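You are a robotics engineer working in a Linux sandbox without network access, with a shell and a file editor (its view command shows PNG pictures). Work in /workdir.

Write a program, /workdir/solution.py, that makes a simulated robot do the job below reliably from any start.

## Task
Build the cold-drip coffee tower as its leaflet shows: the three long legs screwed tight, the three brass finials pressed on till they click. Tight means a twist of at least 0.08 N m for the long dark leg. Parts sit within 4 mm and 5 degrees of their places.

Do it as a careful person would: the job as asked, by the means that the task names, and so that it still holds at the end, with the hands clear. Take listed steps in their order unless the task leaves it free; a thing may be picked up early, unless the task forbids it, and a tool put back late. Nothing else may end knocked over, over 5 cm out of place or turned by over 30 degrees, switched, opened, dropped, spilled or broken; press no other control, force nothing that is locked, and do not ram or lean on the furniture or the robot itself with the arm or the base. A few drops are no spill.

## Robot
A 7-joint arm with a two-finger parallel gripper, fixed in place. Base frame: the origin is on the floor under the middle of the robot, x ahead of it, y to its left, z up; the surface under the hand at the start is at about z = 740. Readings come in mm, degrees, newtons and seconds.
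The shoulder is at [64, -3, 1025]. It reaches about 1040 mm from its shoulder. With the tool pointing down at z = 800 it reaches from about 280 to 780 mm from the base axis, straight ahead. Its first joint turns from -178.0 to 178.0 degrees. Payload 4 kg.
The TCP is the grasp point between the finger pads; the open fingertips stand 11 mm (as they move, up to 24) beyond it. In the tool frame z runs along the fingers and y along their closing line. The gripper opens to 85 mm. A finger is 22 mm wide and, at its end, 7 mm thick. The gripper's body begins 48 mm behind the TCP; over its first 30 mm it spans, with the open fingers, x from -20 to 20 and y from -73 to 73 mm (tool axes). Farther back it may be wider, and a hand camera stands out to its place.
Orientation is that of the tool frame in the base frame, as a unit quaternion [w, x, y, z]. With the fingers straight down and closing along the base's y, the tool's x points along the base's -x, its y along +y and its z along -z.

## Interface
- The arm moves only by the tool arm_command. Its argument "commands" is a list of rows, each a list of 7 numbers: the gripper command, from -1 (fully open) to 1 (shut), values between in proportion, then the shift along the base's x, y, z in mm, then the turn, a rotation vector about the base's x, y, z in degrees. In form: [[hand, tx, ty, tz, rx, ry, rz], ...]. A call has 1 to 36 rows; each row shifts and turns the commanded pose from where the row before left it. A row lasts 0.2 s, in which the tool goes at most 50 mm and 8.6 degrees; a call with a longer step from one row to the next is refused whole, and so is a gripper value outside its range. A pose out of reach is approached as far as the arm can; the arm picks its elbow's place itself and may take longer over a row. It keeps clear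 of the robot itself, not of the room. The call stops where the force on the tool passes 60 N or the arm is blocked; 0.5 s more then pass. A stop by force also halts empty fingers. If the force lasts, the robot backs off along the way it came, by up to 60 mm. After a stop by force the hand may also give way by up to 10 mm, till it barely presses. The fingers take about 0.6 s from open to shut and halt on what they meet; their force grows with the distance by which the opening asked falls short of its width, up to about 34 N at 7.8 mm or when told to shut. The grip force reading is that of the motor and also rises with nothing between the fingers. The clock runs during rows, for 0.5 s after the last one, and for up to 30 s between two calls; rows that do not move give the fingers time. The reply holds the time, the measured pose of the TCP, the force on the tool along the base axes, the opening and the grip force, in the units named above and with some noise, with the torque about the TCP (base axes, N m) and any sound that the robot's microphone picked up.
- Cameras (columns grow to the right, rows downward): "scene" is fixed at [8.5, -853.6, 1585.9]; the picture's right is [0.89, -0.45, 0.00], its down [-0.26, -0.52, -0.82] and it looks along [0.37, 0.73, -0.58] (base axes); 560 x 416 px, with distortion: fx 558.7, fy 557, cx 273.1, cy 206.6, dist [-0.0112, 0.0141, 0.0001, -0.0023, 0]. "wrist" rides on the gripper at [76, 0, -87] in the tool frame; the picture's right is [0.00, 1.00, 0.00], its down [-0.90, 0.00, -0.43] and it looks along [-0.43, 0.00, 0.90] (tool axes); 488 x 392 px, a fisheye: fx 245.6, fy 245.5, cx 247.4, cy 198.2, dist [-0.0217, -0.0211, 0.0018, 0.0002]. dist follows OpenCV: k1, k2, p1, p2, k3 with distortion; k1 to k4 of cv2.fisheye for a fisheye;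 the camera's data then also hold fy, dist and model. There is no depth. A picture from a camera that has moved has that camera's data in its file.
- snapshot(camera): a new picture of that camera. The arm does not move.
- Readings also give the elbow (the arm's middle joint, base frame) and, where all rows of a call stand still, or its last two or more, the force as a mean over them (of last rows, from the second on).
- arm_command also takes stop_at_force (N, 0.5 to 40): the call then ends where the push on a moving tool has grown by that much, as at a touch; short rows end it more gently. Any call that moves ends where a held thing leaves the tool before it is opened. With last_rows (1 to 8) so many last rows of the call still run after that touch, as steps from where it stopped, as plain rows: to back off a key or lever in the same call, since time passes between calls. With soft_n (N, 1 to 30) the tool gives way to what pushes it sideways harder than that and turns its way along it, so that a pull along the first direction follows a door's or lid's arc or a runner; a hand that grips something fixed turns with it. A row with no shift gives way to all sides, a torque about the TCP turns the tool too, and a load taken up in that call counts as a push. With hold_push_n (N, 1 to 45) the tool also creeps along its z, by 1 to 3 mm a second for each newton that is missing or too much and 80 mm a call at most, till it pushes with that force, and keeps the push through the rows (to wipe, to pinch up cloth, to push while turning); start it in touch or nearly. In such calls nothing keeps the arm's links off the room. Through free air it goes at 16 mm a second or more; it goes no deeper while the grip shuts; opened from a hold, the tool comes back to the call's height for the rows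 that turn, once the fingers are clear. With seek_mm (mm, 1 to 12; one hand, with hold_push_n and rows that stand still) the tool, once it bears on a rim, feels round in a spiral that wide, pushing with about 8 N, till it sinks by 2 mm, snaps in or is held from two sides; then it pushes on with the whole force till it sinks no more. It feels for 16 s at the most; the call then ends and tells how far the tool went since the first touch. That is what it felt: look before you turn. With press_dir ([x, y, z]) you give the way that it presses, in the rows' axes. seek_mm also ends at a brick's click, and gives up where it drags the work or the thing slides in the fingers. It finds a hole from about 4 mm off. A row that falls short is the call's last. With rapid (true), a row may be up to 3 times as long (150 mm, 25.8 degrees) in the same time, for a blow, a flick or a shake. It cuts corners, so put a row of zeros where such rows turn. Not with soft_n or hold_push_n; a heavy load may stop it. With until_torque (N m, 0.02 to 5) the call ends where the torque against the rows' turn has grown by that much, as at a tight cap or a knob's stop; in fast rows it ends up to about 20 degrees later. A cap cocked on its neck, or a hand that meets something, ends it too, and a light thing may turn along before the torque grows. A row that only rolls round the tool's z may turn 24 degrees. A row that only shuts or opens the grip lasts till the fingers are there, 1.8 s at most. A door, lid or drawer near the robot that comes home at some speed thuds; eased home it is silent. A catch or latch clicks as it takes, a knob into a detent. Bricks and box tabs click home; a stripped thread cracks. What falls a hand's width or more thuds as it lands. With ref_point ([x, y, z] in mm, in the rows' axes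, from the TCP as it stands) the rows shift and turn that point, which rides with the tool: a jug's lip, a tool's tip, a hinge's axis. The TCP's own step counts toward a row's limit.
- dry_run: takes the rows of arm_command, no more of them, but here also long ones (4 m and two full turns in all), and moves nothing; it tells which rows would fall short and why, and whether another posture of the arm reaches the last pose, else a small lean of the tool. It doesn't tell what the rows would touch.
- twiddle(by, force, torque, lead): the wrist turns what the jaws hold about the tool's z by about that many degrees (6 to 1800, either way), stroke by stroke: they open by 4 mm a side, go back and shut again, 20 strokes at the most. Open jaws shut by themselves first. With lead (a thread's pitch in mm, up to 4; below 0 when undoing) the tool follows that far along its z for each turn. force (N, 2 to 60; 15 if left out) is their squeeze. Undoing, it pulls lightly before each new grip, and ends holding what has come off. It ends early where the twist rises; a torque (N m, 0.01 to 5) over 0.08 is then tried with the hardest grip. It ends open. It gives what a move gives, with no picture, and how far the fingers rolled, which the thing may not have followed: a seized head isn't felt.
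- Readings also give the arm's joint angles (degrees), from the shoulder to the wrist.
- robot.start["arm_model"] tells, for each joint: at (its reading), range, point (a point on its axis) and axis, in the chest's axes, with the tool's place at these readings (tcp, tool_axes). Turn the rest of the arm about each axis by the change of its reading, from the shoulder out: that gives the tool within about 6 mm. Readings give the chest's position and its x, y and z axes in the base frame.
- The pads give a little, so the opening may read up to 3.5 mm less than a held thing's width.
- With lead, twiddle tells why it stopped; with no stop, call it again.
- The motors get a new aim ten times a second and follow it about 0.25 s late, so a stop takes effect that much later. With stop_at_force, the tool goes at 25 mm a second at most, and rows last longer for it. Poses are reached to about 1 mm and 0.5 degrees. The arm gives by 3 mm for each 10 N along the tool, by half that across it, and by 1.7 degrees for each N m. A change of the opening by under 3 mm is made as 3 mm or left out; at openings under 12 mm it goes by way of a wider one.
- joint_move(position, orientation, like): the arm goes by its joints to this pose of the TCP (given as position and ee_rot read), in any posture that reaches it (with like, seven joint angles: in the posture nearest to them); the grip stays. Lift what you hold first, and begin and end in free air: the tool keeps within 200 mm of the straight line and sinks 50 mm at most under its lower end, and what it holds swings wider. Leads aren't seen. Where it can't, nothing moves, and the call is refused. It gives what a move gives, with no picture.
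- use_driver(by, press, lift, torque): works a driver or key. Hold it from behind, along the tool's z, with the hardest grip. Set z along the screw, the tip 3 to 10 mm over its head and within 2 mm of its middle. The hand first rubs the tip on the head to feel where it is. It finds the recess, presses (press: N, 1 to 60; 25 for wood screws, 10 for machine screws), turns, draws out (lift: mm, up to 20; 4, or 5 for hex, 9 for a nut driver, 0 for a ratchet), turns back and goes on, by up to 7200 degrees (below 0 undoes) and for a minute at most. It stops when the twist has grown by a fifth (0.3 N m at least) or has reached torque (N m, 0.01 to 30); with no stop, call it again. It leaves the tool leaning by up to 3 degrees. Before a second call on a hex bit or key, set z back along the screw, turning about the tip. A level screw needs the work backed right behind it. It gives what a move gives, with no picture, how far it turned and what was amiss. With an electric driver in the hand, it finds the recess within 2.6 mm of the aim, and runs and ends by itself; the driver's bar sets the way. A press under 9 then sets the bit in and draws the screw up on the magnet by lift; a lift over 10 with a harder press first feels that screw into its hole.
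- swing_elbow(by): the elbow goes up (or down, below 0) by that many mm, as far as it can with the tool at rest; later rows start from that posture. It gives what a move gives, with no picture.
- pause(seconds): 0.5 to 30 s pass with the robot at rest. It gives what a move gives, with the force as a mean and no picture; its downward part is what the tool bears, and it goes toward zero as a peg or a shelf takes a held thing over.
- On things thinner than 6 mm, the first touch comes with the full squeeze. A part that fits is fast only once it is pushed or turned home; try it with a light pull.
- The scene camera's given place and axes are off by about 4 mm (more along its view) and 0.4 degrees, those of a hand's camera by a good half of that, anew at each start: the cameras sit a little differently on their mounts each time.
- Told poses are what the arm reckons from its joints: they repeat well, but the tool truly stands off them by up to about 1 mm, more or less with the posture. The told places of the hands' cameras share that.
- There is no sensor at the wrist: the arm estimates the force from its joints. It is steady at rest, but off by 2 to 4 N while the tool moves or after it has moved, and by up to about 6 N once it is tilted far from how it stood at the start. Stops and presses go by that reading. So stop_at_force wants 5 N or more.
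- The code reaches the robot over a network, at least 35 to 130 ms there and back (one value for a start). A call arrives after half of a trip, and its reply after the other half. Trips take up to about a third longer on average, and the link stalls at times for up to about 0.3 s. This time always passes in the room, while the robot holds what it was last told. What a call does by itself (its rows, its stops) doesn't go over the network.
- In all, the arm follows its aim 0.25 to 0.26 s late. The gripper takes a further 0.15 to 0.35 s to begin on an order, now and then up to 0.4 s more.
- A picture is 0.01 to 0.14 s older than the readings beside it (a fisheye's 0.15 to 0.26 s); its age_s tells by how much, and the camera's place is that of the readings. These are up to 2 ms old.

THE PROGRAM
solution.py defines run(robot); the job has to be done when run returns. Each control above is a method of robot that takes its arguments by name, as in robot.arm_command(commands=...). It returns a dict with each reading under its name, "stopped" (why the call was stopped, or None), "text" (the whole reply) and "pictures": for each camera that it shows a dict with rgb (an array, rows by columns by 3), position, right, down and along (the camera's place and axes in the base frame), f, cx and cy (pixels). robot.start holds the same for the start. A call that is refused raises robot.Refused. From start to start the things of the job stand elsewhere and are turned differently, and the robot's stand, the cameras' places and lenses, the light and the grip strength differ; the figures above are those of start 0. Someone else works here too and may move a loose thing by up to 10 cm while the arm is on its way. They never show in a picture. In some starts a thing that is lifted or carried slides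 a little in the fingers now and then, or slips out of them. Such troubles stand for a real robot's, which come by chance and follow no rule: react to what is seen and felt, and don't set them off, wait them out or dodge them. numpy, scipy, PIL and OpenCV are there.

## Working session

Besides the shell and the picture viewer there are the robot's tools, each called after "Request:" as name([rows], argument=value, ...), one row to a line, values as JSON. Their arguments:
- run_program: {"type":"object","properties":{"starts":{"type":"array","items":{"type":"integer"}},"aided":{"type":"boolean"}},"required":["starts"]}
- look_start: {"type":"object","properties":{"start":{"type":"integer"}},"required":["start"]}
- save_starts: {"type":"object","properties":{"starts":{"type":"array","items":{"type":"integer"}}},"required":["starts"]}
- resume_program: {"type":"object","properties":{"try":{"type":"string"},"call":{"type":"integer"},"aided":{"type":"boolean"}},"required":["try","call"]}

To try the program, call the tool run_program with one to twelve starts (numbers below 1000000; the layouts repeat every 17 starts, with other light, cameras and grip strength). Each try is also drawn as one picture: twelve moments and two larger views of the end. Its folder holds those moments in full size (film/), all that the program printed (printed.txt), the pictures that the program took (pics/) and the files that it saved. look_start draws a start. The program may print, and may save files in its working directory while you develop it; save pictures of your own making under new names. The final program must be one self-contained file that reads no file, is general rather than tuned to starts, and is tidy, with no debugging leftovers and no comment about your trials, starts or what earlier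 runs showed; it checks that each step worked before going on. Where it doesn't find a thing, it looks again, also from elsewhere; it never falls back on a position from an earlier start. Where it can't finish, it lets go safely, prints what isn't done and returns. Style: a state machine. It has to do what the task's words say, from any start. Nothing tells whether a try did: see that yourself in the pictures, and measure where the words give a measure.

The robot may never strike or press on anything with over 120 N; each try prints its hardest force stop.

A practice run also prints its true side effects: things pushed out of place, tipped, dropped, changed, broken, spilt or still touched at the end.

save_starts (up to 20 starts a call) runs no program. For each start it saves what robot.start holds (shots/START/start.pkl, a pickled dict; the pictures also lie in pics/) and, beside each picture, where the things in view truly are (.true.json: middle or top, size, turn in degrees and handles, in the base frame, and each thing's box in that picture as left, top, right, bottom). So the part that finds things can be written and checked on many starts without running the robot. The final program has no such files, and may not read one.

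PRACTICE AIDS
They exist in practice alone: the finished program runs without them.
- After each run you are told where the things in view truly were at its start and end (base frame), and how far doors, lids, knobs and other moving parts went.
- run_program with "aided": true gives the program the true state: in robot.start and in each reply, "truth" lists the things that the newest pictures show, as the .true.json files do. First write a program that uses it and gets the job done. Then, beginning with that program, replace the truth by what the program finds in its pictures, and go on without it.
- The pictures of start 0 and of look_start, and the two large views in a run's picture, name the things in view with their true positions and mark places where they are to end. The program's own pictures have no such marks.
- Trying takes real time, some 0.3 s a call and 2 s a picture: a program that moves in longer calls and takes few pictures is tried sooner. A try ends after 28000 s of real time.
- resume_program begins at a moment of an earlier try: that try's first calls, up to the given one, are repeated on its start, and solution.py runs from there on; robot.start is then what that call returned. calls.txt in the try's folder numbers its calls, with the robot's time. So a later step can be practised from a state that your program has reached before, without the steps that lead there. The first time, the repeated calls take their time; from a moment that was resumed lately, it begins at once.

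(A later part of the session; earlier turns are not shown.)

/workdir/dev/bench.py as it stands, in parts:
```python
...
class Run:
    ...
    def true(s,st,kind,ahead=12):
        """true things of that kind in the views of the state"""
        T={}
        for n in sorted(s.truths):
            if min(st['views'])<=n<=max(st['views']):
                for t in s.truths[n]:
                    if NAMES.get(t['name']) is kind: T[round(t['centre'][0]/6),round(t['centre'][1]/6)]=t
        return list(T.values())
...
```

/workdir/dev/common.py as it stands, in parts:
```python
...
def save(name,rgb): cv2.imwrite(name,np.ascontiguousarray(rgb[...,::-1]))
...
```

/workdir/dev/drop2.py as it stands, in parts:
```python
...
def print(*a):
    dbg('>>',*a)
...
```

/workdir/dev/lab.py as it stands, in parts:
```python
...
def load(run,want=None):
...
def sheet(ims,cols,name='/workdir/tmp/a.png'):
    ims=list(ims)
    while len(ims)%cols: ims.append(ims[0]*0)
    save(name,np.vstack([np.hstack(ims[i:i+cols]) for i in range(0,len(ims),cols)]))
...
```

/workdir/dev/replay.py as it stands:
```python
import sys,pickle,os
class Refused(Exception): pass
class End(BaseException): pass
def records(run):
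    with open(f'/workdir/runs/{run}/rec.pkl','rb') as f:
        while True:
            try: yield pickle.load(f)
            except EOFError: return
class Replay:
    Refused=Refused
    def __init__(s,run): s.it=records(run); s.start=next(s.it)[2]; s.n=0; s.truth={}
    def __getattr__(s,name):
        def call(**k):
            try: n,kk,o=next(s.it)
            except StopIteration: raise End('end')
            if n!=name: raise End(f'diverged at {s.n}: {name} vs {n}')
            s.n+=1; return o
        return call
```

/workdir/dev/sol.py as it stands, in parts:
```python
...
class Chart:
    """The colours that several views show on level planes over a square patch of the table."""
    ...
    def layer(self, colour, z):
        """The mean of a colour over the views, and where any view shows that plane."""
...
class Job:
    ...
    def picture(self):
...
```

```bash
cd /workdir; sed -n 130,150p runs/024_start9/log.txt | cut -c1-220; echo ...; sed -n 375,470p runs/024_start9/log.txt | cut -c1-220; echo ...; sed -n 520,560p runs/024_start9/log.txt | cut -c1-220
```

```text
    plan none
    plan grip (0, 0, 64) yaw 30 lean 15 -> [439.5 269.2 744. ] tilt 0 yaw -15 lean 15 0.2s
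#342 t=977 [3] grasp red banded beaker [718.3 337.4 941.8] j 
    match red banded b 1 v 1 [0. 0. 0.] [0. 0. 0.] 0/60 -> [735.6 346.4 740. ]
    match red banded b 1 v 1 [0. 0. 0.] [0. 0. 0.] 0/60 -> [735.6 346.4 740. ]
>> trouble with part 4: the red banded beaker is not where it was
#346 t=984 [3] recover red banded beaker [734.  345.7 851.4] j 
#349 t=988 [3] search red banded beaker [733.4 345.1 901.9] j 
    identify red banded beaker from [780.1 280.8 777.5] score 0.28 middle [780.8 281.2 777.5] tilt 0 heading 0 2.7s true-est [-0.8 -0.2 -0.5] z [740.0, 815.0] tilt 0
    loose 15 missing [] ['rack', 'stand', 'leaflet']
#359 t=1004 [3] prepare red banded beaker [717.4 289.1 995.8] j 
    identify red banded beaker from [780.7 281.1 777.5] score 0.51 middle [780.1 281.2 777.5] tilt 0 heading 0 2.4s true-est [-0.1 -0.2 -0.5] z [740.0, 815.0] tilt 0
    plan none
    plan grip (0, 0, 64) yaw 15 lean 15 -> [439.5 269.2 744. ] tilt 0 yaw -15 lean 15 0.4s
#371 t=1044 [3] grasp red banded beaker [758.1 286.5 883.3] j 
    match red banded b 1 v 1 [0.1 0.2 0. ] [0. 0. 0.] 60/60 -> [780.2 281.4 740. ]
    match red banded b 1 v 1 [0.1 0.2 0. ] [0. 0. 0.] 60/60 -> [780.2 281.4 740. ]
    match red banded b 1 v 1 [ 0.2 -0.1  0. ] [ 0.  0. -0.] 41/42 -> [780.1 281.1 740. ]
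    match red banded b 1 v 1 [ 0.2 -0.1  0. ] [ 0.  0. -0.] 41/42 -> [780.1 281.1 740. ]
#396 t=1082 [3] carry red banded beaker [777.9 280.5 813.5] j [22 67 -1 37  3 61 -8]
    match red banded b 1 v 1 [ 0.  -0.  14.1] [ 0.  0. -0.] 20/35 -> [439.3 269.  788.9]
...
    match short post 1 v 1 [0.5 0.1 0. ] [ 0.  0. -0.] 29/35 -> [659.3 -11.5 754. ]
#903 t=2017 [9] carry short post [659.7 -10.9 826.9] j [ -6  51 -10  69   9  61  40]
    match short post 1 v 1 [ 0.  -0.  -5.2] [0. 0. 0.] 22/38 -> [590.6 135.2 933.7]
    match short post 1 v 1 [ 0.  -0.  -2.8] [0. 0. 0.] 19/37 -> [590.6 135.2 936.1]
    match short post 1 v 1 [-0.1  0.  -5.1] [ 0.  -0.3 -0. ] 22/38 -> [590.4 135.1 933.8]
    match short post 1 v 1 [-0.1  0.  -2.9] [-0.   0.6 -0. ] 21/37 -> [591.4 135.4 936. ]
    match short post 9 v 1 [-0.4  0.2  0. ] [0. 0. 0.] 232/281 -> [683.9 195.5 886. ]
    match short post 9 v 1 [-0.4  0.2  0. ] [0. 0. 0.] 232/281 -> [683.9 195.5 886. ]
#907 t=2026 [9] seat short post [ 591.2  135.6 1011.8] j [12 35 -5 65  3 81 -1]
    #925 arm_command {'stop_at_force': 7.0} [591.7, 136.2, 964.2] F [0.4, 2.0, 1.5] o 18.0 ["stopped in row 21: touch 
    #926 arm_command {'hold_push_n': 10} [591.9, 136.1, 964.1] F [-1.5, 1.4, 10.3] o 18.0 ['mean force: [-1.08, 1.39, 8.73]'] 
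#928 t=2060 [9] probe short post [591.4 136.  983.1] j 
    #944 arm_command {'stop_at_force': 7.0} [591.8, 129.8, 966.7] F [0.3, 2.2, 0.8] o 17.6 ["stopped in row 15: touch 
>> trouble with part 10: the seat is not to be felt where it should be
#945 t=2081 [9] recover short post [590.3 130.2 966.8] j 
#947 t=2083 [9] carry short post [590.8 130.  994.9] j [11 35 -5 67  3 78  0]
    match short post 1 v 1 [-0.   0.  11.7] [ 0.  0. -0.] 20/27 -> [590.7 135.6 950.1]
    match short post 1 v 1 [-0.   0.   3.1] [ 0.  0. -0.] 15/34 -> [590.7 135.6 941.5]
    match short post 1 v 1 [0.2 0.  4.4] [ 0.  -3.1  0. ] 20/32 -> [587.  134.6 942.9]
    match short post 1 v 1 [ 0.1 -0.  -1.2] [-0.  -1.2 -0. ] 14/35 -> [589.3 135.2 937.3]
    match short post 9 v 1 [ 0. -0.  0.] [ 0.  0. -0.] 225/275 -> [683.9 195.5 886. ]
    match short post 9 v 1 [ 0. -0.  0.] [0. 0. 0.] 225/275 -> [683.9 195.5 886. ]
#951 t=2089 [9] seat short post [ 591.6  136.1 1011.3] j [12 35 -5 64  3 81 -1]
#962 t=2113 [9] probe short post [591.4 135.8 974. ] j 
    #974 arm_command {'stop_at_force': 7.0} [593.7, 129.7, 966.7] F [0.0, 0.0, 2.0] o 17.6 ["stopped in row 17: touch 
>> trouble with part 10: the seat is not to be felt where it should be
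#975 t=2129 [9] recover short post [593.8 129.7 966.7] j 
#977 t=2131 [9] carry short post [593.8 129.7 977. ] j [11 36 -4 69  3 75  0]
    match short post 1 v 1 [ 0.  -0.  10.2] [0. 0. 0.] 20/31 -> [427.4 265.3 784.6]
    match short post 1 v 1 [ 0.  -0.  -1.9] [0. 0. 0.] 12/35 -> [427.4 265.3 772.5]
    match short post 1 v 1 [0.1 0.  4.2] [-0. -3.  0.] 19/32 -> [424.3 263.5 778.7]
    match short post 1 v 1 [ 0.1 -0.   1.2] [ 0.  -3.8  0. ] 10/34 -> [423.4 263.  775.7]
#981 t=2140 [9] put_down short post [427.9 265.5 847.3] j 
#984 t=2152 [9] release short post [428.1 265.8 803.8] j 
#987 t=2156 [9] search short post [428.7 266.1 871.1] j 
    loose 9 missing [] ['rack', 'stand', 'leaflet']
#997 t=2175 [9] survey short post [ 414.6  300.4 1015.1] j 
    match short post 9 v 11 [0.3 0.2 0. ] [ 0.   0.  -0.1] 2217/2767 -> [684.2 195.7 886. ]
    match short post 9 v 11 [0.3 0.2 0. ] [ 0.   0.  -0.1] 2218/2767 -> [684.2 195.7 886. ]
    loose 9 missing [] ['rack', 'stand', 'leaflet']
#1033 t=2219 [9] prepare short post [ 297.3 -508.  1130.1] j 
    match short post 1 v 1 [-0.8 -0.6  0. ] [0. 0. 0.] 54/54 -> [427. 265. 740.]
    match short post 1 v 1 [-0.8 -0.6  0. ] [0. 0. 0.] 54/54 -> [427. 265. 740.]
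    plan grip (0, 0, 68) yaw 30 lean 0 -> [591.  135.9 886. ] tilt 0 yaw 15 lean 0 0.3s
#1039 t=2244 [9] grasp short post [444.  277.4 971.3] j 
    match short post 1 v 1 [0.2 0.1 0. ] [0. 0. 0.] 50/53 -> [427.2 265.1 740. ]
    match short post 1 v 1 [0.2 0.1 0. ] [0. 0. 0.] 50/53 -> [427.2 265.1 740. ]
    match short post 1 v 1 [-0.1  0.1  0. ] [0. 0. 0.] 23/35 -> [427.4 264.9 740. ]
    match short post 1 v 1 [-0.1  0.1  0. ] [0. 0. 0.] 23/35 -> [427.4 265.  740. ]
#1053 t=2264 [9] carry short post [427.4 265.1 812.9] j [ 16  41 -30 102  29  45 -31]
    match short post 1 v 1 [ 0.  -0.   0.2] [0. 0. 0.] 23/35 -> [590.6 135.5 939.1]
    match short post 1 v 1 [ 0.  -0.   0.2] [0. 0. 0.] 24/35 -> [590.6 135.5 939.1]
    match short post 1 v 1 [ 0.1 -0.   0.1] [ 0.  0. -0.] 23/35 -> [590.5 135.4 939. ]
    match short post 1 v 1 [0.1 0.  0.1] [-0.  0. -0.] 24/35 -> [590.5 135.4 939. ]
    match short post 9 v 1 [-0.2  0.1  0. ] [0.  0.  0.1] 236/281 -> [684.1 195.8 886. ]
    match short post 9 v 1 [-0.2  0.1  0. ] [0.  0.  0.1] 235/281 -> [684.1 195.9 886. ]
#1057 t=2273 [9] seat short post [ 590.5  135.9 1011.8] j [ -1  38 -31  64  19  83 -12]
    #1068 arm_command {'stop_at_force': 7.0} [591.0, 136.1, 959.0] F [0.5, 1.4, 1.3] o 17.6 ["stopped in row 27: touch 
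#1068 t=2296 [9] release short post [591.  136.1 959. ] j 
#1070 t=2299 [9] check short post [591.1 136.1 959. ] j 
    match short post 9 v 2 [-0.1 -0.3  0. ] [ 0.   0.  -0.1] 478/555 -> [684.  195.5 886. ]
    match short post 9 v 2 [-0.1 -0.3  0. ] [ 0.   0.  -0.1] 476/555 -> [684.  195.5 886. ]
    match short post 1 v 2 [0.1 0.  0.1] [0.  0.1 0. ] 94/102 -> [590.7 135.8 886.1]
    match short post 1 v 2 [0.1 0.  0.1] [0.  0.1 0. ] 94/102 -> [590.7 135.8 886.1]
    true-est [-0.8  0.2  0. ] z [886.0, 990.0] tilt 0
#1078 t=2314 [9] accept short post [ 584.3  123.2 1071.8] j 
#1078 t=2314 [10] prepare short post [ 584.3  123.2 1071.8] j 
    match short post 1 v 1 [-0.7  0.   0. ] [0. 0. 0.] 52/53 -> [649.3 -65.3 754. ]
    match short post 1 v 1 [-0.8  0.   0. ] [0. 0. 0.] 53/53 -> [649.2 -65.3 754. ]
    plan grip (0, 0, 68) yaw 0 lean 0 -> [590.5 255.8 886. ] tilt 0 yaw 30 lean 0 0.2s
#1083 t=2324 [10] grasp short post [670.1 -67.9 984. ] j 
    match short post 1 v 1 [-0.2 -0.   0. ] [0. 0. 0.] 54/54 -> [649.  -65.3 754. ]
    match short post 1 v 1 [-0.2 -0.   0. ] [0. 0. 0.] 54/54 -> [649.  -65.3 754. ]
    match short post 1 v 1 [ 0.1 -0.1 -0. ] [ 0.  0. -0.] 29/36 -> [648.9 -65.  754. ]
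    match short post 1 v 1 [ 0.1 -0.1 -0. ] [ 0.  0. -0.] 28/36 -> [648.9 -65.  754. ]
DROP 10 short post from [636.8 124.7 935.6] 
>> trouble with part 11: dropped
#1096 t=2348 [10] recover short post [ 637.4  124.4 1008.6] j 
    #1099 arm_command {} [637.6, 124.9, 1058.9] F [0.7, -0.9, -0.9] o 45.5 ['heard: thud'] 
#1099 t=2352 [10] search short post [ 637.6  124.9 1058.9] j 
    identify short post from [564.1  25.7 749. ] score 0.99 middle [560.7  22.3 749. ] tilt 90 heading -86 15.0s true-est [-0.7 -0.3  0. ] z [737.0, 761.0] tilt 90
    identify short post from [591.6 268.  895.2] score 0.32 middle [600.5 271.9 895.2] tilt 90 heading -2 10.4s true-est [ 82.5 -75.9  42.8] z [886.0, 990.0] tilt 0
    identify short post from [647.9 109.5 895.2] score 0.22 middle [648.3 102.6 895.2] tilt 90 heading -180 14.7s true-est [-58.3  33.4  42.8] z [886.0, 990.0] tilt 0
    loose 8 missing [] ['rack', 'stand', 'leaflet']
#1109 t=2373 [10] prepare short post [631.2  10.3 986.8] j 
    identify short post from [560.7  22.3 749. ] score 0.85 middle [560.2  21.7 749. ] tilt 90 heading -86 10.7s true-est [-0.2  0.3  0. ] z [737.0, 761.0] tilt 90
    plan grip (0, 0, 18) yaw -86 lean -45 -> [ 575.9 -162.2  744. ] tilt 0 yaw 75 lean 45 2.2s
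#1121 t=2432 [10] grasp short post [551.   52.3 866.2] j 
    match short post 1 v 1 [-0.2  0.8  0. ] [ 0.   0.  -0.3] 49/55 -> [556.8  74.4 749. ]
    match short post 1 v 1 [-0.2  0.8  0. ] [ 0.   0.  -0.3] 47/55 -> [556.8  74.4 749. ]
    match short post 1 v 1 [ 0. -0.  0.] [ 0.   0.  -0.4] 20/26 -> [557.1  74.4 749. ]
    match short post 1 v 1 [ 0. -0.  0.] [ 0.   0.  -0.4] 20/26 -> [557.1  74.4 749. ]
#1132 t=2461 [10] carry short post [558.6  47.2 766.4] j [ -9  60  17  87 -59  74 -28]
    #1134 arm_command {} [574.0, -160.3, 813.4] F [0.1, 3.3, 1.2] o 12.8 ['stopped in row 36: the held thing left the tool 
>> trouble with part 11: the arm was stopped on its way: stopped in row 36: the held thing left the tool; the commanded pose is now the measured one
#1134 t=2471 [10] recover short post [ 574.  -160.3  813.4] j 
...
    match short post 1 v 1 [ 0.   0.  -0.2] [ 0. -0. -0.] 27/36 -> [589.9 255.9 938.9]
    match short post 10 v 1 [-0.3 -0.4  0. ] [0. 0. 0.] 236/286 -> [590.7 135.6 886. ]
    match short post 10 v 1 [-0.3 -0.4  0. ] [0. 0. 0.] 236/286 -> [590.8 135.6 886. ]
#1319 t=2849 [10] seat short post [ 590.3  255.8 1013.2] j [ 13  44 -32  52  21  88  -7]
    #1329 arm_command {'stop_at_force': 7.0} [591.1, 255.6, 960.3] F [2.1, 1.8, 0.5] o 17.6 ["stopped in row 27: touch 
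#1329 t=2872 [10] release short post [591.1 255.6 960.3] j 
#1331 t=2874 [10] check short post [591.1 255.6 960.3] j 
    match short post 10 v 2 [0.3 0.1 0. ] [0.  0.  0.1] 535/614 -> [591.1 135.7 886. ]
    match short post 10 v 2 [0.3 0.1 0. ] [0.  0.  0.1] 533/614 -> [591.1 135.7 886. ]
    match short post 1 v 2 [ 0.3  0.1 -0.2] [-0.  -0.1  0. ] 94/100 -> [591.  255.8 885.8]
    match short post 1 v 2 [ 0.3  0.1 -0.2] [-0.1 -0.1  0. ] 94/100 -> [591.  255.8 885.8]
    true-est [-0.9  0.2  0. ] z [886.0, 990.0] tilt 0
#1339 t=2890 [10] accept short post [ 586.4  242.5 1071.7] j 
#1339 t=2890 [11] prepare walnut plate [ 586.4  242.5 1071.7] j 
    identify walnut plate from [530.2 531.  744.1] score 0.08 middle [530.2 519.3 744.1] tilt 0 heading 0 4.2s true-est [ 9.6 14.3 18. ] z [758.0, 766.0] tilt 0
>> trouble with part 12: the walnut plate is not where it was
#1351 t=2920 [11] recover walnut plate [525.8 531.8 822.6] j 
#1354 t=2925 [11] search walnut plate [526.5 532.1 872.9] j 
    identify walnut plate from [528.4 536.1 764.1] score 0.31 middle [528.4 524.1 744.1] tilt 0 heading 0 1.7s true-est [-2.  -0.3 18. ] z [758.0, 766.0] tilt 0
    identify walnut plate from [552.4 515.1 744.1] score 0.31 middle [528.4 524.1 744.1] tilt 0 heading 0 1.8s true-est [-2.  -0.3 18. ] z [758.0, 766.0] tilt 0
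    identify walnut plate from [519.4 506.1 744.1] score 0.31 middle [528.4 524.1 744.1] tilt 0 heading 0 1.6s true-est [-2.  -0.3 18. ] z [758.0, 766.0] tilt 0
    loose 7 missing [] ['rack', 'stand', 'leaflet']
#1365 t=2948 [11] prepare walnut plate [532.7 510.1 970. ] j 
    identify walnut plate from [528.4 524.1 744.1] score 0.09 middle [530.1 520.6 744.1] tilt 0 heading 0 1.9s true-est [ 9.7 12.9 18. ] z [758.0, 766.0] tilt 0
>> trouble with part 12: the walnut plate is not where it was
#1377 t=2984 [11] recover walnut plate [525.4 526.3 822.9] j 
#1380 t=2989 [11] search walnut plate [525.1 525.9 873. ] j 
    identify walnut plate from [519.4 533.1 744.1] score 0.31 middle [528.2 524.2 744.1] tilt 0 heading 0 2.0s true-est [-1.7 -0.4 18. ] z [758.0, 766.0] tilt 0
    identify walnut plate from [546.4 518.1 744.1] score 0.31 middle [528.2 524.2 744.1] tilt 0 heading 0 2.5s true-est [-1.7 -0.4 18. ] z [758.0, 766.0] tilt 0
    identify walnut plate from [522.4 497.1 744.1] score 0.31 middle [528.2 524.1 744.1] tilt 0 heading 0 1.2s true-est [-1.7 -0.3 18. ] z [758.0, 766.0] tilt 0
    loose 7 missing [] ['rack', 'stand', 'leaflet']
#1391 t=3011 [11] survey walnut plate [532.9 510.6 970. ] j 
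    match short post 11 v 11 [0.  0.2 0. ] [ 0.   0.  -0.1] 2572/3017 -> [591. 256. 886.]
    match short post 11 v 11 [0.  0.2 0. ] [ 0.   0.  -0.1] 2572/3017 -> [591. 256. 886.]
    loose 7 missing [] ['rack', 'stand', 'leaflet']
#1427 t=3067 [11] prepare walnut plate [ 297.  -507.4 1129.8] j 
    identify walnut plate from [528.2 524.2 744.1] score 0.16 middle [533.5 526.  744.1] tilt 0 heading 0 1.4s true-est [-7.1 -2.3 18. ] z [758.0, 766.0] tilt 0
>> trouble with part 12: the walnut plate is not where it was
#1440 t=3115 [11] recover walnut plate [523.8 525.2 822.6] j 
#1443 t=3120 [11] search walnut plate [523.8 525.7 872.6] j 
    identify walnut plate from [513.3 521.3 744.1] score 0.31 middle [528.  523.9 744.1] tilt 0 heading 0 1.5s true-est [-1.5 -0.1 18. ] z [758.0, 766.0] tilt 0
```

```bash
cd /workdir; ls runs/024_start9 runs/024_start9/film; ls runs/024_start5
```

```text
runs/024_start9:
calls.txt
film
film.png
log.txt
pics
printed.txt
rec.pkl
solution.py

runs/024_start9/film:
00_0s.png
01_69s.png
02_168s.png
03_289s.png
04_680s.png
05_1078s.png
06_1481s.png
07_1827s.png
08_2491s.png
09_3077s.png
10_4016s.png
11_4447s.png
calls.txt
film
film.png
log.txt
pics
printed.txt
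rec.pkl
solution.py
```

```bash
cd /workdir; grep -n 'identify walnut' runs/024_start9/log.txt | head -3 | cut -c1-200; ls shots | head -30; python - <<'E'
import json,glob,numpy as np
for s in range(17):
    fs=glob.glob(f'/workdir/shots/{s}/pics/*.true.json')+glob.glob(f'/workdir/shots/{s}/*.true.json')
    seen={}
    for f in fs:
        T=json.load(open(f)); T=T['things'] if isinstance(T,dict) and 'things' in T else T
        for t in T:
            if 'rest' in t['name'] or 'plate' in t['name']:
                seen[(t['name'],tuple(np.round(t['centre'])))]=t
    print(s,[(t['name'][:8],t['centre'],t.get('size'),t['yaw']) for t in seen.values()])
E
```

```text
479:    identify walnut plate from [528.3 521.4 764.1] score 0.30 middle [531.  531.1 744.1] tilt 0 heading 0 1.3s true-est [-4.6 -7.2 18. ] z [758.0, 766.0] tilt 0
480:    identify walnut plate from [531.3 551.4 744.1] score 0.30 middle [531.  531.1 744.1] tilt 0 heading 0 1.3s true-est [-4.6 -7.2 18. ] z [758.0, 766.0] tilt 0
481:    identify walnut plate from [558.3 527.4 744.1] score 0.29 middle [532.1 530.8 744.1] tilt 0 heading 0 1.7s true-est [-5.7 -7.  18. ] z [758.0, 766.0] tilt 0
0
1
10
11
12
13
14
15
16
2
3
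4
5
6
7
8
9
0 [('walnut p', [385.0, 465.0, 762.0], [150.0, 123.0, 8.0], -88.0), ('walnut p', [555.0, 470.0, 762.0], [150.0, 123.0, 8.0], -88.0)]
1 [('walnut p', [420.0, 397.0, 762.0], [150.0, 123.0, 8.0], -88.0), ('walnut p', [590.0, 403.0, 762.0], [150.0, 123.0, 8.0], -88.0)]
2 [('walnut p', [321.0, 504.0, 762.0], [150.0, 123.0, 8.0], -88.0), ('walnut p', [491.0, 511.0, 762.0], [150.0, 123.0, 8.0], -88.0)]
3 [('walnut p', [462.0, 553.0, 762.0], [150.0, 123.0, 8.0], -91.0), ('walnut p', [632.0, 550.0, 762.0], [150.0, 123.0, 8.0], -91.0)]
4 [('walnut p', [385.0, 533.0, 762.0], [150.0, 123.0, 8.0], -94.0), ('walnut p', [555.0, 522.0, 762.0], [150.0, 123.0, 8.0], -94.0)]
5 [('walnut p', [378.0, 504.0, 762.0], [150.0, 123.0, 8.0], -86.0), ('walnut p', [548.0, 515.0, 762.0], [150.0, 123.0, 8.0], -86.0)]
6 [('walnut p', [453.0, 411.0, 762.0], [150.0, 123.0, 8.0], -90.0), ('walnut p', [623.0, 410.0, 762.0], [150.0, 123.0, 8.0], -90.0)]
7 [('walnut p', [428.0, 517.0, 762.0], [150.0, 123.0, 8.0], -93.0), ('walnut p', [598.0, 508.0, 762.0], [150.0, 123.0, 8.0], -93.0)]
8 [('walnut p', [706.0, 111.0, 762.0], [150.0, 123.0, 8.0], -133.0), ('walnut p', [830.0, -5.0, 762.0], [150.0, 123.0, 8.0], -133.0)]
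9 [('walnut p', [538.0, 521.0, 762.0], [150.0, 123.0, 8.0], -99.0), ('walnut p', [706.0, 495.0, 762.0], [150.0, 123.0, 8.0], -99.0)]
10 [('walnut p', [507.0, 436.0, 762.0], [150.0, 123.0, 8.0], -99.0), ('walnut p', [675.0, 410.0, 762.0], [150.0, 123.0, 8.0], -99.0)]
11 [('walnut p', [692.0, 120.0, 762.0], [150.0, 123.0, 8.0], -125.0), ('walnut p', [831.0, 22.0, 762.0], [150.0, 123.0, 8.0], -125.0)]
12 [('walnut p', [487.0, 544.0, 762.0], [150.0, 123.0, 8.0], -99.0), ('walnut p', [654.0, 517.0, 762.0], [150.0, 123.0, 8.0], -99.0)]
13 [('walnut p', [423.0, 458.0, 762.0], [150.0, 123.0, 8.0], -88.0), ('walnut p', [593.0, 463.0, 762.0], [150.0, 123.0, 8.0], -88.0)]
14 [('walnut p', [455.0, 389.0, 762.0], [150.0, 123.0, 8.0], -91.0), ('walnut p', [625.0, 386.0, 762.0], [150.0, 123.0, 8.0], -91.0)]
15 [('walnut p', [465.0, 505.0, 762.0], [150.0, 123.0, 8.0], -89.0), ('walnut p', [635.0, 508.0, 762.0], [150.0, 123.0, 8.0], -89.0)]
16 [('walnut p', [460.0, 587.0, 762.0], [150.0, 123.0, 8.0], -101.0), ('walnut p', [626.0, 553.0, 762.0], [150.0, 123.0, 8.0], -101.0)]
```

```bash
cd /workdir/dev; cat > /tmp/q.py <<'E'
from lab import *
for run in ['024_start0','024_start4','024_start8','024_start9','024_start5']:
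    seen={}
    for n,(name,k,o) in enumerate(records(run)):
        T=o.get('truth')
        if not T: continue
        T=T['things'] if isinstance(T,dict) else T
        for t in T:
            if 'rest' in t['name'] or 'plate' in t['name']:
                key=(t['name'],tuple(np.round(np.array(t['centre'])/4)))
                if key not in seen: seen[key]=(n,t)
    print(run)
    for n,t in seen.values():
        if t['centre'][2]<800 or n>1000: print('  ',n,t['name'],t['centre'],t['size'],t['yaw'],t['tilt'],t['foot_top_z'])
E
python /tmp/q.py 2>&1 | cut -c1-150 | head -80 || true; cp /tmp/q.py q.py; python q.py | cut -c1-150 | head -70
```

```text
Traceback (most recent call last):
  File "/tmp/q.py", line 1, in <module>
    from lab import *
ModuleNotFoundError: No module named 'lab'
024_start0
   0 walnut plate [385.0, 465.0, 762.0] [150.0, 123.0, 8.0] -88.0 0 [758.0, 766.0]
   0 walnut plate [555.0, 470.0, 762.0] [150.0, 123.0, 8.0] -88.0 0 [758.0, 766.0]
   602 walnut plate [556.0, 469.0, 762.0] [150.0, 123.0, 8.0] -88.0 0 [758.0, 766.0]
   606 walnut plate [555.0, 469.0, 781.0] [150.0, 123.0, 8.0] -88.0 0 [777.0, 785.0]
   903 walnut plate [386.0, 466.0, 781.0] [150.0, 123.0, 8.0] -88.0 0 [777.0, 786.0]
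   904 walnut plate [468.0, 311.0, 744.0] [150.0, 123.0, 8.0] -88.0 0 [740.0, 748.0]
   949 walnut plate [469.0, 311.0, 764.0] [150.0, 123.0, 8.0] -88.0 0 [760.0, 768.0]
024_start4
   0 walnut plate [385.0, 533.0, 762.0] [150.0, 123.0, 8.0] -94.0 0 [758.0, 766.0]
   0 walnut plate [555.0, 522.0, 762.0] [150.0, 123.0, 8.0] -94.0 0 [758.0, 766.0]
   629 walnut plate [555.0, 523.0, 762.0] [150.0, 123.0, 8.0] -94.0 0 [758.0, 766.0]
   633 walnut plate [555.0, 523.0, 781.0] [150.0, 123.0, 8.0] -94.0 0 [777.0, 786.0]
   907 walnut plate [386.0, 533.0, 763.0] [150.0, 123.0, 8.0] -93.0 1 [758.0, 768.0]
   908 walnut plate [385.0, 534.0, 762.0] [150.0, 123.0, 8.0] -93.0 1 [758.0, 767.0]
   911 walnut plate [385.0, 533.0, 782.0] [150.0, 123.0, 8.0] -93.0 1 [777.0, 787.0]
   912 walnut plate [381.0, 478.0, 761.0] [150.0, 123.0, 8.0] 122.0 170 [740.0, 782.0]
024_start8
   0 walnut plate [706.0, 111.0, 762.0] [150.0, 123.0, 8.0] -133.0 0 [758.0, 766.0]
   0 walnut plate [830.0, -5.0, 762.0] [150.0, 123.0, 8.0] -133.0 0 [758.0, 766.0]
   508 walnut plate [830.0, -4.0, 782.0] [150.0, 123.0, 8.0] -133.0 0 [778.0, 786.0]
   509 walnut plate [794.0, -43.0, 761.0] [150.0, 123.0, 8.0] -134.0 13 [740.0, 782.0]
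024_start9
   0 walnut plate [538.0, 521.0, 762.0] [150.0, 123.0, 8.0] -99.0 0 [758.0, 766.0]
   0 walnut plate [706.0, 495.0, 762.0] [150.0, 123.0, 8.0] -99.0 0 [758.0, 766.0]
   524 walnut plate [707.0, 496.0, 762.0] [150.0, 123.0, 8.0] -99.0 0 [758.0, 767.0]
   528 walnut plate [707.0, 495.0, 782.0] [150.0, 123.0, 8.0] -99.0 0 [778.0, 786.0]
024_start5
   0 walnut plate [378.0, 504.0, 762.0] [150.0, 123.0, 8.0] -86.0 0 [758.0, 766.0]
   0 walnut plate [548.0, 515.0, 762.0] [150.0, 123.0, 8.0] -86.0 0 [758.0, 766.0]
   961 walnut plate [547.0, 517.0, 782.0] [150.0, 123.0, 8.0] -86.0 0 [778.0, 786.0]
   1244 walnut plate [377.0, 505.0, 782.0] [150.0, 123.0, 8.0] -86.0 0 [778.0, 786.0]
   1245 walnut plate [494.0, 266.0, 881.0] [150.0, 123.0, 8.0] -24.0 53 [810.0, 953.0]
   1245 walnut plate [537.0, 194.0, 882.0] [150.0, 123.0, 8.0] -90.0 0 [878.0, 886.0]
   1256 walnut plate [489.0, 265.0, 881.0] [150.0, 123.0, 8.0] -4.0 52 [806.0, 956.0]
```

View /workdir/runs/024_start0/film/11_4447s.png

```text
The path /workdir/runs/024_start0/film/11_4447s.png does not exist. Please provide a valid path.
```

```bash
cd /workdir/dev; cat > q.py <<'E'
from lab import *
ims=[]
for run,step in [('024_start0',14),('024_start4',11),('024_start8',5),('024_start5',11)]:
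    V=load(run,lambda n,s,st,p: s==step and st in('prepare','search'))
    L=list(V.values()); print(run,[v.n for v in L][:30])
    for v in L[7:10]:
        im=v.picture['rgb'].copy(); cv2.putText(im,f'{run}#{v.n}',(3,14),0,0.5,(255,255,0),1); ims.append(im)
sheet(ims,3)
E
python q.py
```

```text
024_start0 [1211, 1214, 1217, 1225, 1228, 1231, 1237, 1240, 1243, 1251, 1254, 1257, 1300, 1303, 1306, 1314, 1317, 1320, 1363, 1366, 1369, 1377, 1380, 1383, 1426, 1429, 1432, 1440, 1443, 1446]
024_start4 [895, 919, 922, 925, 931, 934, 937, 945, 948, 951, 994, 997, 1000, 1008, 1011, 1014, 1057, 1060, 1063, 1071, 1074, 1077, 1120, 1123, 1126, 1134, 1137, 1140, 1183, 1186]
024_start8 [496, 516, 519, 522, 527, 530, 533, 541, 544, 547, 590, 593, 596, 604, 607, 610, 653, 656, 659, 667, 670, 673, 716, 719, 722, 730, 733, 736, 779, 782]
024_start5 [1229, 1252, 1255, 1258]
```

View /workdir/tmp/a.png

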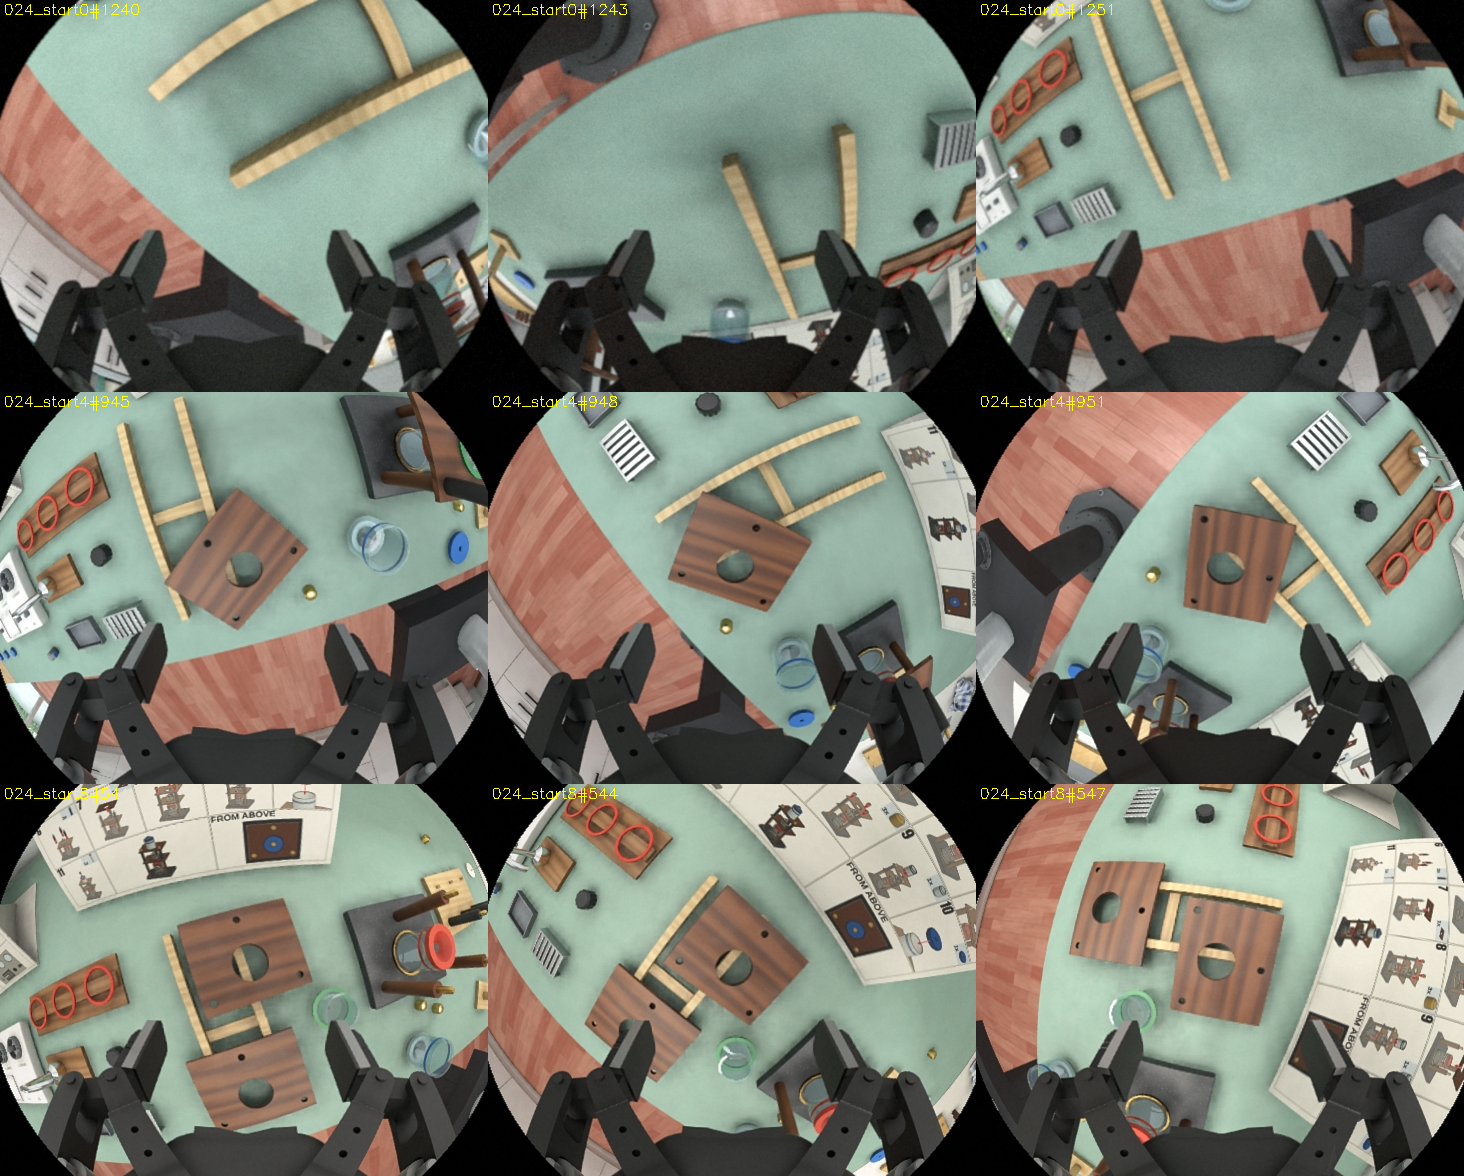

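```bash
cd /workdir/dev; cat > q.py <<'E'
from lab import *
V=load('024_start0',lambda n,s,st,p: s==14 and st in('search','survey') and n<1320)
L=list(V.values())
c=Chart(L,(470,467.5),200,0.5)
a=c.layer('wood',758)[0]; b=c.layer('wood',740)[0]
im=np.dstack([a,b,b])*255
# axes: rows = x, cols = y
im=im.astype(np.uint8)
M=cv2.getRotationMatrix2D((399.5,399.5),-1.7,1); im=cv2.warpAffine(im,M,(800,800))
for k in range(0,800,40):
    cv2.line(im,(k,0),(k,6),(255,255,0)); cv2.line(im,(0,k),(6,k),(255,255,0)); cv2.putText(im,str((k-400)//2),(8,k+4),0,.35,(255,255,0)); cv2.putText(im,str((k-400)//2),(k-8,18),0,.35,(255,255,0))
save('/workdir/tmp/a.png',im)
r=im[...,0]/255
for row in (150,250,550,650):
    p=r[row-20:row+20].mean(0)>0.5; e=np.flatnonzero(np.diff(p.astype(int))); print(row,(e+.5-399.5)/2)
for col in (320,400,480):
    p=r[:,col-5:col+5].mean(1)>0.5; e=np.flatnonzero(np.diff(p.astype(int))); print(col,(e+.5-399.5)/2)
E
python q.py
```

```text
150 [-47.5 -34.5  36.   47.5]
250 [-47.5 -34.   36.   47.5]
550 [-47.5 -34.5  36.5  48.5  97.5  98.5]
650 [-47.  -33.   36.5  49. ]
320 [-192.5 -192.  -149.   149. ]
400 [-10.    5.5]
480 [-149.   147.5]
```

View /workdir/tmp/a.png

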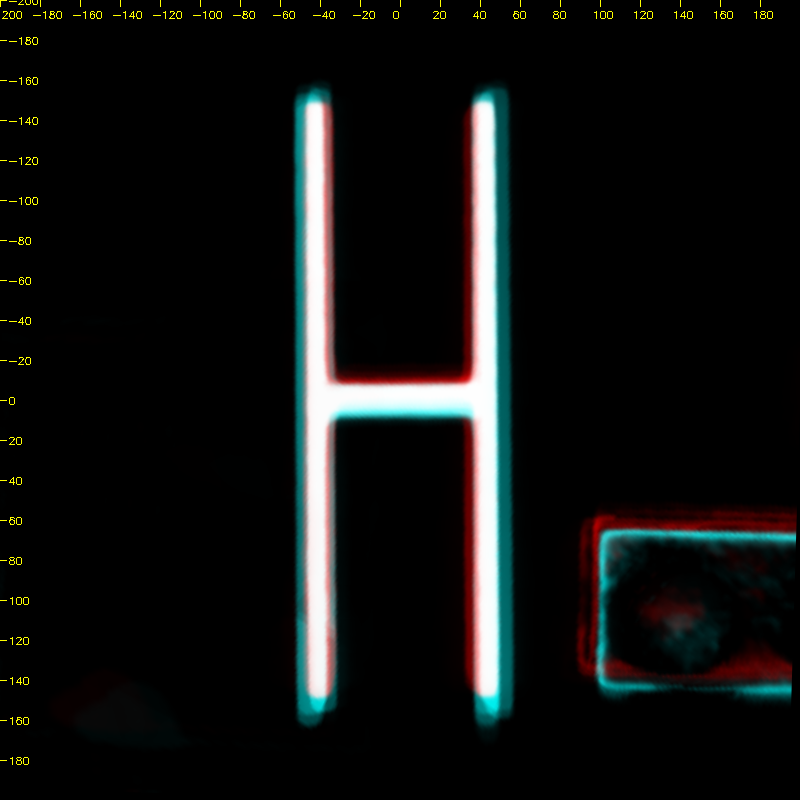

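```bash
cd /workdir; sed -n 450,500p runs/024_start0/log.txt | cut -c1-200; echo ...; sed -n 540,560p runs/024_start0/log.txt | cut -c1-200; cd dev; cat > q.py <<'E'
from lab import *
for run in ['024_start0']:
    seen={}
    for n,(name,k,o) in enumerate(records(run)):
        T=o.get('truth')
        if not T: continue
        T=T['things'] if isinstance(T,dict) else T
        for t in T:
            if 'finial' in t['name']:
                key=(t['name'],tuple(np.round(np.array(t['centre'])/4)))
                if key not in seen: seen[key]=(n,t)
    for n,t in seen.values(): print('  ',n,t['name'],t['centre'],t['size'],t['yaw'],t['tilt'],t['foot_top_z'])
E
python q.py
```

```text
#972 t=2163 [12] grasp brass finial [293.5 163.7 889.1] j 
    match brass finial 1 v 1 [ 0.6 -0.   0. ] [0. 0. 0.] 35/36 -> [288.6 160.9 740. ]
    match brass finial 1 v 1 [ 0.6 -0.   0. ] [0. 0. 0.] 35/36 -> [288.6 160.9 740. ]
    match brass finial 1 v 1 [0.2 0.1 0. ] [0. 0. 0.] 16/17 -> [288.2 161.1 740. ]
    match brass finial 1 v 1 [0.2 0.1 0. ] [0. 0. 0.] 16/17 -> [288.2 161.1 740. ]
DROP 12 brass finial from [ 473.3  161.7 1011. ] 
>> trouble with part 13: dropped
#999 t=2200 [12] recover brass finial [ 476.7  162.3 1038.8] j 
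#1002 t=2204 [12] search brass finial [ 476.7  161.9 1088.8] j 
    identify brass finial from [478.8 212.8 988.7] score 0.48 middle [476.7 222.1 988.7] tilt 90 heading -174 2.7s true-est [-190.7 -128.1 -238.7] z [740.0, 760.0] tilt 0
    identify brass finial from [519.8 212.8 988.7] score 0.32 middle [503.9 222.2 988.7] tilt 90 heading -173 2.6s true-est [-217.9 -128.2 -238.7] z [740.0, 760.0] tilt 0
    identify brass finial from [537.4 171.4 895.7] score 0.18 middle [560.9 178.7 987.7] tilt 75 heading 42 4.0s true-est [-274.9  -84.7 -237.7] z [740.0, 760.0] tilt 0
    loose 6 missing [] ['rack', 'stand', 'leaflet']
#1012 t=2225 [12] prepare brass finial [462.8 254.1 955.4] j 
    identify brass finial from [476.7 222.1 988.7] score 0.13 middle [477.  219.5 902.8] tilt 18 heading 104 6.0s true-est [-191.  -125.5 -152.8] z [740.0, 760.0] tilt 0
>> trouble with part 13: the brass finial is not where it was
#1024 t=2266 [12] recover brass finial [ 471.7  227.1 1071.8] j 
#1027 t=2275 [12] search brass finial [ 471.5  227.  1121.9] j 
    identify brass finial from [498.4 419.8 770. ] score 0.44 middle [491.3 427.1 749.5] tilt 90 heading 178 0.4s true-est [-205.3 -333.1    0.5] z [740.0, 760.0] tilt 0
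    identify brass finial from [447.4 416.8 770. ] score 0.48 middle [428.9 424.5 749.5] tilt 90 heading -0 0.5s true-est [-142.9 -330.5    0.5] z [740.0, 760.0] tilt 0
    identify brass finial from [414.4 416.8 770. ] score 0.43 middle [394.4 423.4 749.5] tilt 90 heading -1 0.5s true-est [-108.4 -329.4    0.5] z [740.0, 760.0] tilt 0
    identify blue lid from [432.4 -84.2 767.5] score 0.22 middle [441.2 -97.3 747.5] tilt 0 heading 0 0.3s true-est [-1.2  3.3 -0.5] z [740.0, 755.0] tilt 0
    identify blue lid from [ 435.4 -114.2  747.5] score 0.17 middle [441.2 -96.8 747.5] tilt 0 heading 0 0.4s true-est [-1.2  2.8 -0.5] z [740.0, 755.0] tilt 0
    identify blue lid from [435.5  44.9 893.7] score 0.00 middle [369.2 -11.8 770.5] tilt 0 heading 0 6.5s true-est [ 70.8 -82.2 -23.5] z [740.0, 755.0] tilt 0
    loose 6 missing [] ['rack', 'stand', 'leaflet']
#1038 t=2300 [12] survey brass finial [ 468.8  254.9 1126. ] j 
    match walnut plate 10 v 11 [ 0.3 -0.   0. ] [ 0.   0.  -0.2] 1518/2090 -> [477.1 145.2 971. ]
    match walnut plate 10 v 11 [ 0.3 -0.   0. ] [ 0.   0.  -0.2] 1523/2091 -> [477.1 145.2 971. ]
    loose 6 missing [] ['rack', 'stand', 'leaflet']
#1074 t=2353 [12] prepare brass finial [ 296.8 -507.3 1130.5] j 
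    identify brass finial from [285.8  92.5 750. ] score 0.70 middle [286.2  93.5 750. ] tilt 0 heading 0 1.1s true-est [-0.2  0.5  0. ] z [740.0, 760.0] tilt 0
    plan grip (0, 0, 9) yaw 15 lean -8 -> [534.4 144.9 979.5] tilt 0 yaw -0 lean -8 1.6s
#1086 t=2390 [12] grasp brass finial [284.2  99.8 832.8] j 
    match brass finial 1 v 1 [-0.5 -0.1  0. ] [0. 0. 0.] 35/36 -> [285.7  93.4 740. ]
    match brass finial 1 v 1 [-0.5 -0.1  0. ] [0. 0. 0.] 34/36 -> [285.7  93.4 740. ]
    match brass finial 1 v 1 [ 0.1  0.1 -0. ] [0. 0. 0.] 15/16 -> [285.7  93.3 740. ]
    match brass finial 1 v 1 [ 0.1  0.1 -0. ] [0. 0. 0.] 15/16 -> [285.7  93.3 740. ]
#1100 t=2412 [12] carry brass finial [288.6  94.2 767.6] j [  1  36 -27 135  35  25 -43]
    match brass finial 1 v 1 [0. 0. 0.] [ 0.  0. -0.] 13/16 -> [ 533.8  144.8 1026.5]
    match brass finial 1 v 1 [ 0.  0. -0.] [ 0.  0. -0.] 13/16 -> [ 533.8  144.8 1026.5]
    match brass finial 1 v 1 [-0.1  0.   0.1] [-0.  -0.2  0. ] 13/16 -> [ 533.8  144.8 1026.6]
    match brass finial 1 v 1 [-0.1  0.   0.1] [ 0.  -0.2  0. ] 13/16 -> [ 533.8  144.8 1026.6]
    match walnut plate 10 v 1 [-0.3 -0.2  0. ] [0.  0.  0.6] 154/176 -> [476.8 145.  971. ]
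    match walnut plate 10 v 1 [-0.3 -0.2  0. ] [0.  0.  0.6] 154/176 -> [476.8 145.  971. ]
#1105 t=2424 [12] seat brass finial [ 536.7  144.8 1054.1] j [ -3  38 -39  60  18  96 -31]
    #1115 arm_command {'stop_at_force': 7.0} [537.0, 145.4, 1008.0] F [-0.1, 0.3, 0.1] o 18.9 ["stopped in row 18: touch 
#1115 t=2444 [12] release brass finial [ 537.   145.4 1008. ] j 
#1117 t=2446 [12] snap_on brass finial [ 537.   145.5 1008. ] j 
    #1124 arm_command {'stop_at_force': 7.0} [535.0, 145.6, 1025.0] F [0.1, -0.7, 0.5] o 0.0 ["stopped in row 12: touch 
      push 1024.9 [ 0.1 -0.8  3.4] 
      push 1024.8 [-0.1 -1.1  6.6] 
...
    match brass finial 11 v 2 [0.4 0.2 0. ] [ 0.   0.  -0.2] 418/586 -> [534.1 145.3 979.5]
    match brass finial 1 v 2 [-0.4 -0.5  0. ] [-0.8 -0.5  0. ] 65/72 -> [441.   84.8 979.5]
    match brass finial 1 v 2 [-0.4 -0.5  0. ] [-0.9 -0.5  0. ] 65/72 -> [441.   84.8 979.5]
    true-est [0.1 0.1 0.5] z [979.0, 1000.0] tilt 0
#1206 t=2594 [13] accept brass finial [ 432.5   73.9 1082.4] j 
#1206 t=2594 [14] prepare brass finial [ 432.5   73.9 1082.4] j 
    identify brass finial from [428.9 424.5 749.5] score 0.28 middle [404.8 423.2 749.5] tilt 90 heading -1 0.7s true-est [ 129.2 -278.2  240.5] z [979.0, 1000.0] tilt 0
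>> trouble with part 15: the brass finial is not where it was
#1217 t=2622 [14] recover brass finial [422.9 428.2 832.3] j 
#1220 t=2626 [14] search brass finial [422.6 428.  882.6] j 
    identify brass finial from [420.4 423.2 750. ] score 0.40 middle [400.9 423.3 749.5] tilt 90 heading 2 0.7s true-est [ 133.1 -278.3  240.5] z [979.0, 1000.0] tilt 0
    identify brass finial from [387.4 423.2 750. ] score 0.42 middle [369.6 422.  749.5] tilt 90 heading -0 0.7s true-est [ 164.4 -277.   240.5] z [979.0, 1000.0] tilt 0
    identify brass finial from [357.9 420.2 749.5] score 0.49 middle [331.  420.9 749.5] tilt 90 heading 2 0.6s true-est [ 203.  -275.9  240.5] z [979.0, 1000.0] tilt 0
    loose 4 missing [] ['rack', 'stand', 'leaflet']
#1231 t=2649 [14] prepare brass finial [383.5 453.1 972.2] j 
    identify brass finial from [331.  420.9 749.5] score 0.31 middle [331.2 421.6 749.5] tilt 90 heading -4 0.7s true-est [ 202.8 -276.6  240.5] z [979.0, 1000.0] tilt 0
>> trouble with part 15: the brass finial is not where it was
#1243 t=2681 [14] recover brass finial [323.4 423.4 832.3] j 
#1246 t=2685 [14] search brass finial [322.9 423.7 882. ] j 
    identify brass finial from [348.4 420.2 750. ] score 0.54 middle [329.5 420.8 749.5] tilt 90 heading 178 0.6s true-est [ 204.5 -275.8  240.5] z [979.0, 1000.0] tilt 0
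    identify brass finial from [378.4 423.2 750. ] score 0.39 middle [345.5 421.2 749.5] tilt 90 heading -179 0.5s true-est [ 188.5 -276.2  240.5] z [979.0, 1000.0] tilt 0
   0 brass finial [291.0, -90.0, 750.0] [19.0, 19.0, 20.0] 9.0 0 [740.0, 760.0]
   0 brass finial [286.0, 94.0, 750.0] [19.0, 19.0, 20.0] -138.0 0 [740.0, 760.0]
   1101 brass finial [286.0, 93.0, 770.0] [19.0, 19.0, 20.0] -138.0 0 [759.0, 780.0]
   1102 brass finial [534.0, 145.0, 1037.0] [19.0, 19.0, 20.0] -153.0 0 [1026.0, 1047.0]
   1114 brass finial [534.0, 146.0, 1004.0] [19.0, 19.0, 20.0] -153.0 0 [994.0, 1014.0]
   1115 brass finial [534.0, 146.0, 991.0] [19.0, 19.0, 20.0] -153.0 0 [981.0, 1001.0]
   1163 brass finial [291.0, -90.0, 770.0] [19.0, 19.0, 20.0] 9.0 0 [760.0, 780.0]
   1164 brass finial [442.0, 85.0, 1035.0] [19.0, 19.0, 20.0] 69.0 0 [1025.0, 1046.0]
   1168 brass finial [441.0, 86.0, 1035.0] [19.0, 19.0, 20.0] 69.0 0 [1025.0, 1046.0]
   1169 brass finial [441.0, 86.0, 1003.0] [19.0, 19.0, 20.0] 69.0 0 [993.0, 1014.0]
   1172 brass finial [440.0, 85.0, 1004.0] [19.0, 19.0, 20.0] 69.0 0 [994.0, 1015.0]
   1178 brass finial [441.0, 86.0, 991.0] [19.0, 19.0, 20.0] 69.0 0 [981.0, 1001.0]
   1180 brass finial [441.0, 85.0, 991.0] [19.0, 19.0, 20.0] 69.0 0 [981.0, 1001.0]
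```

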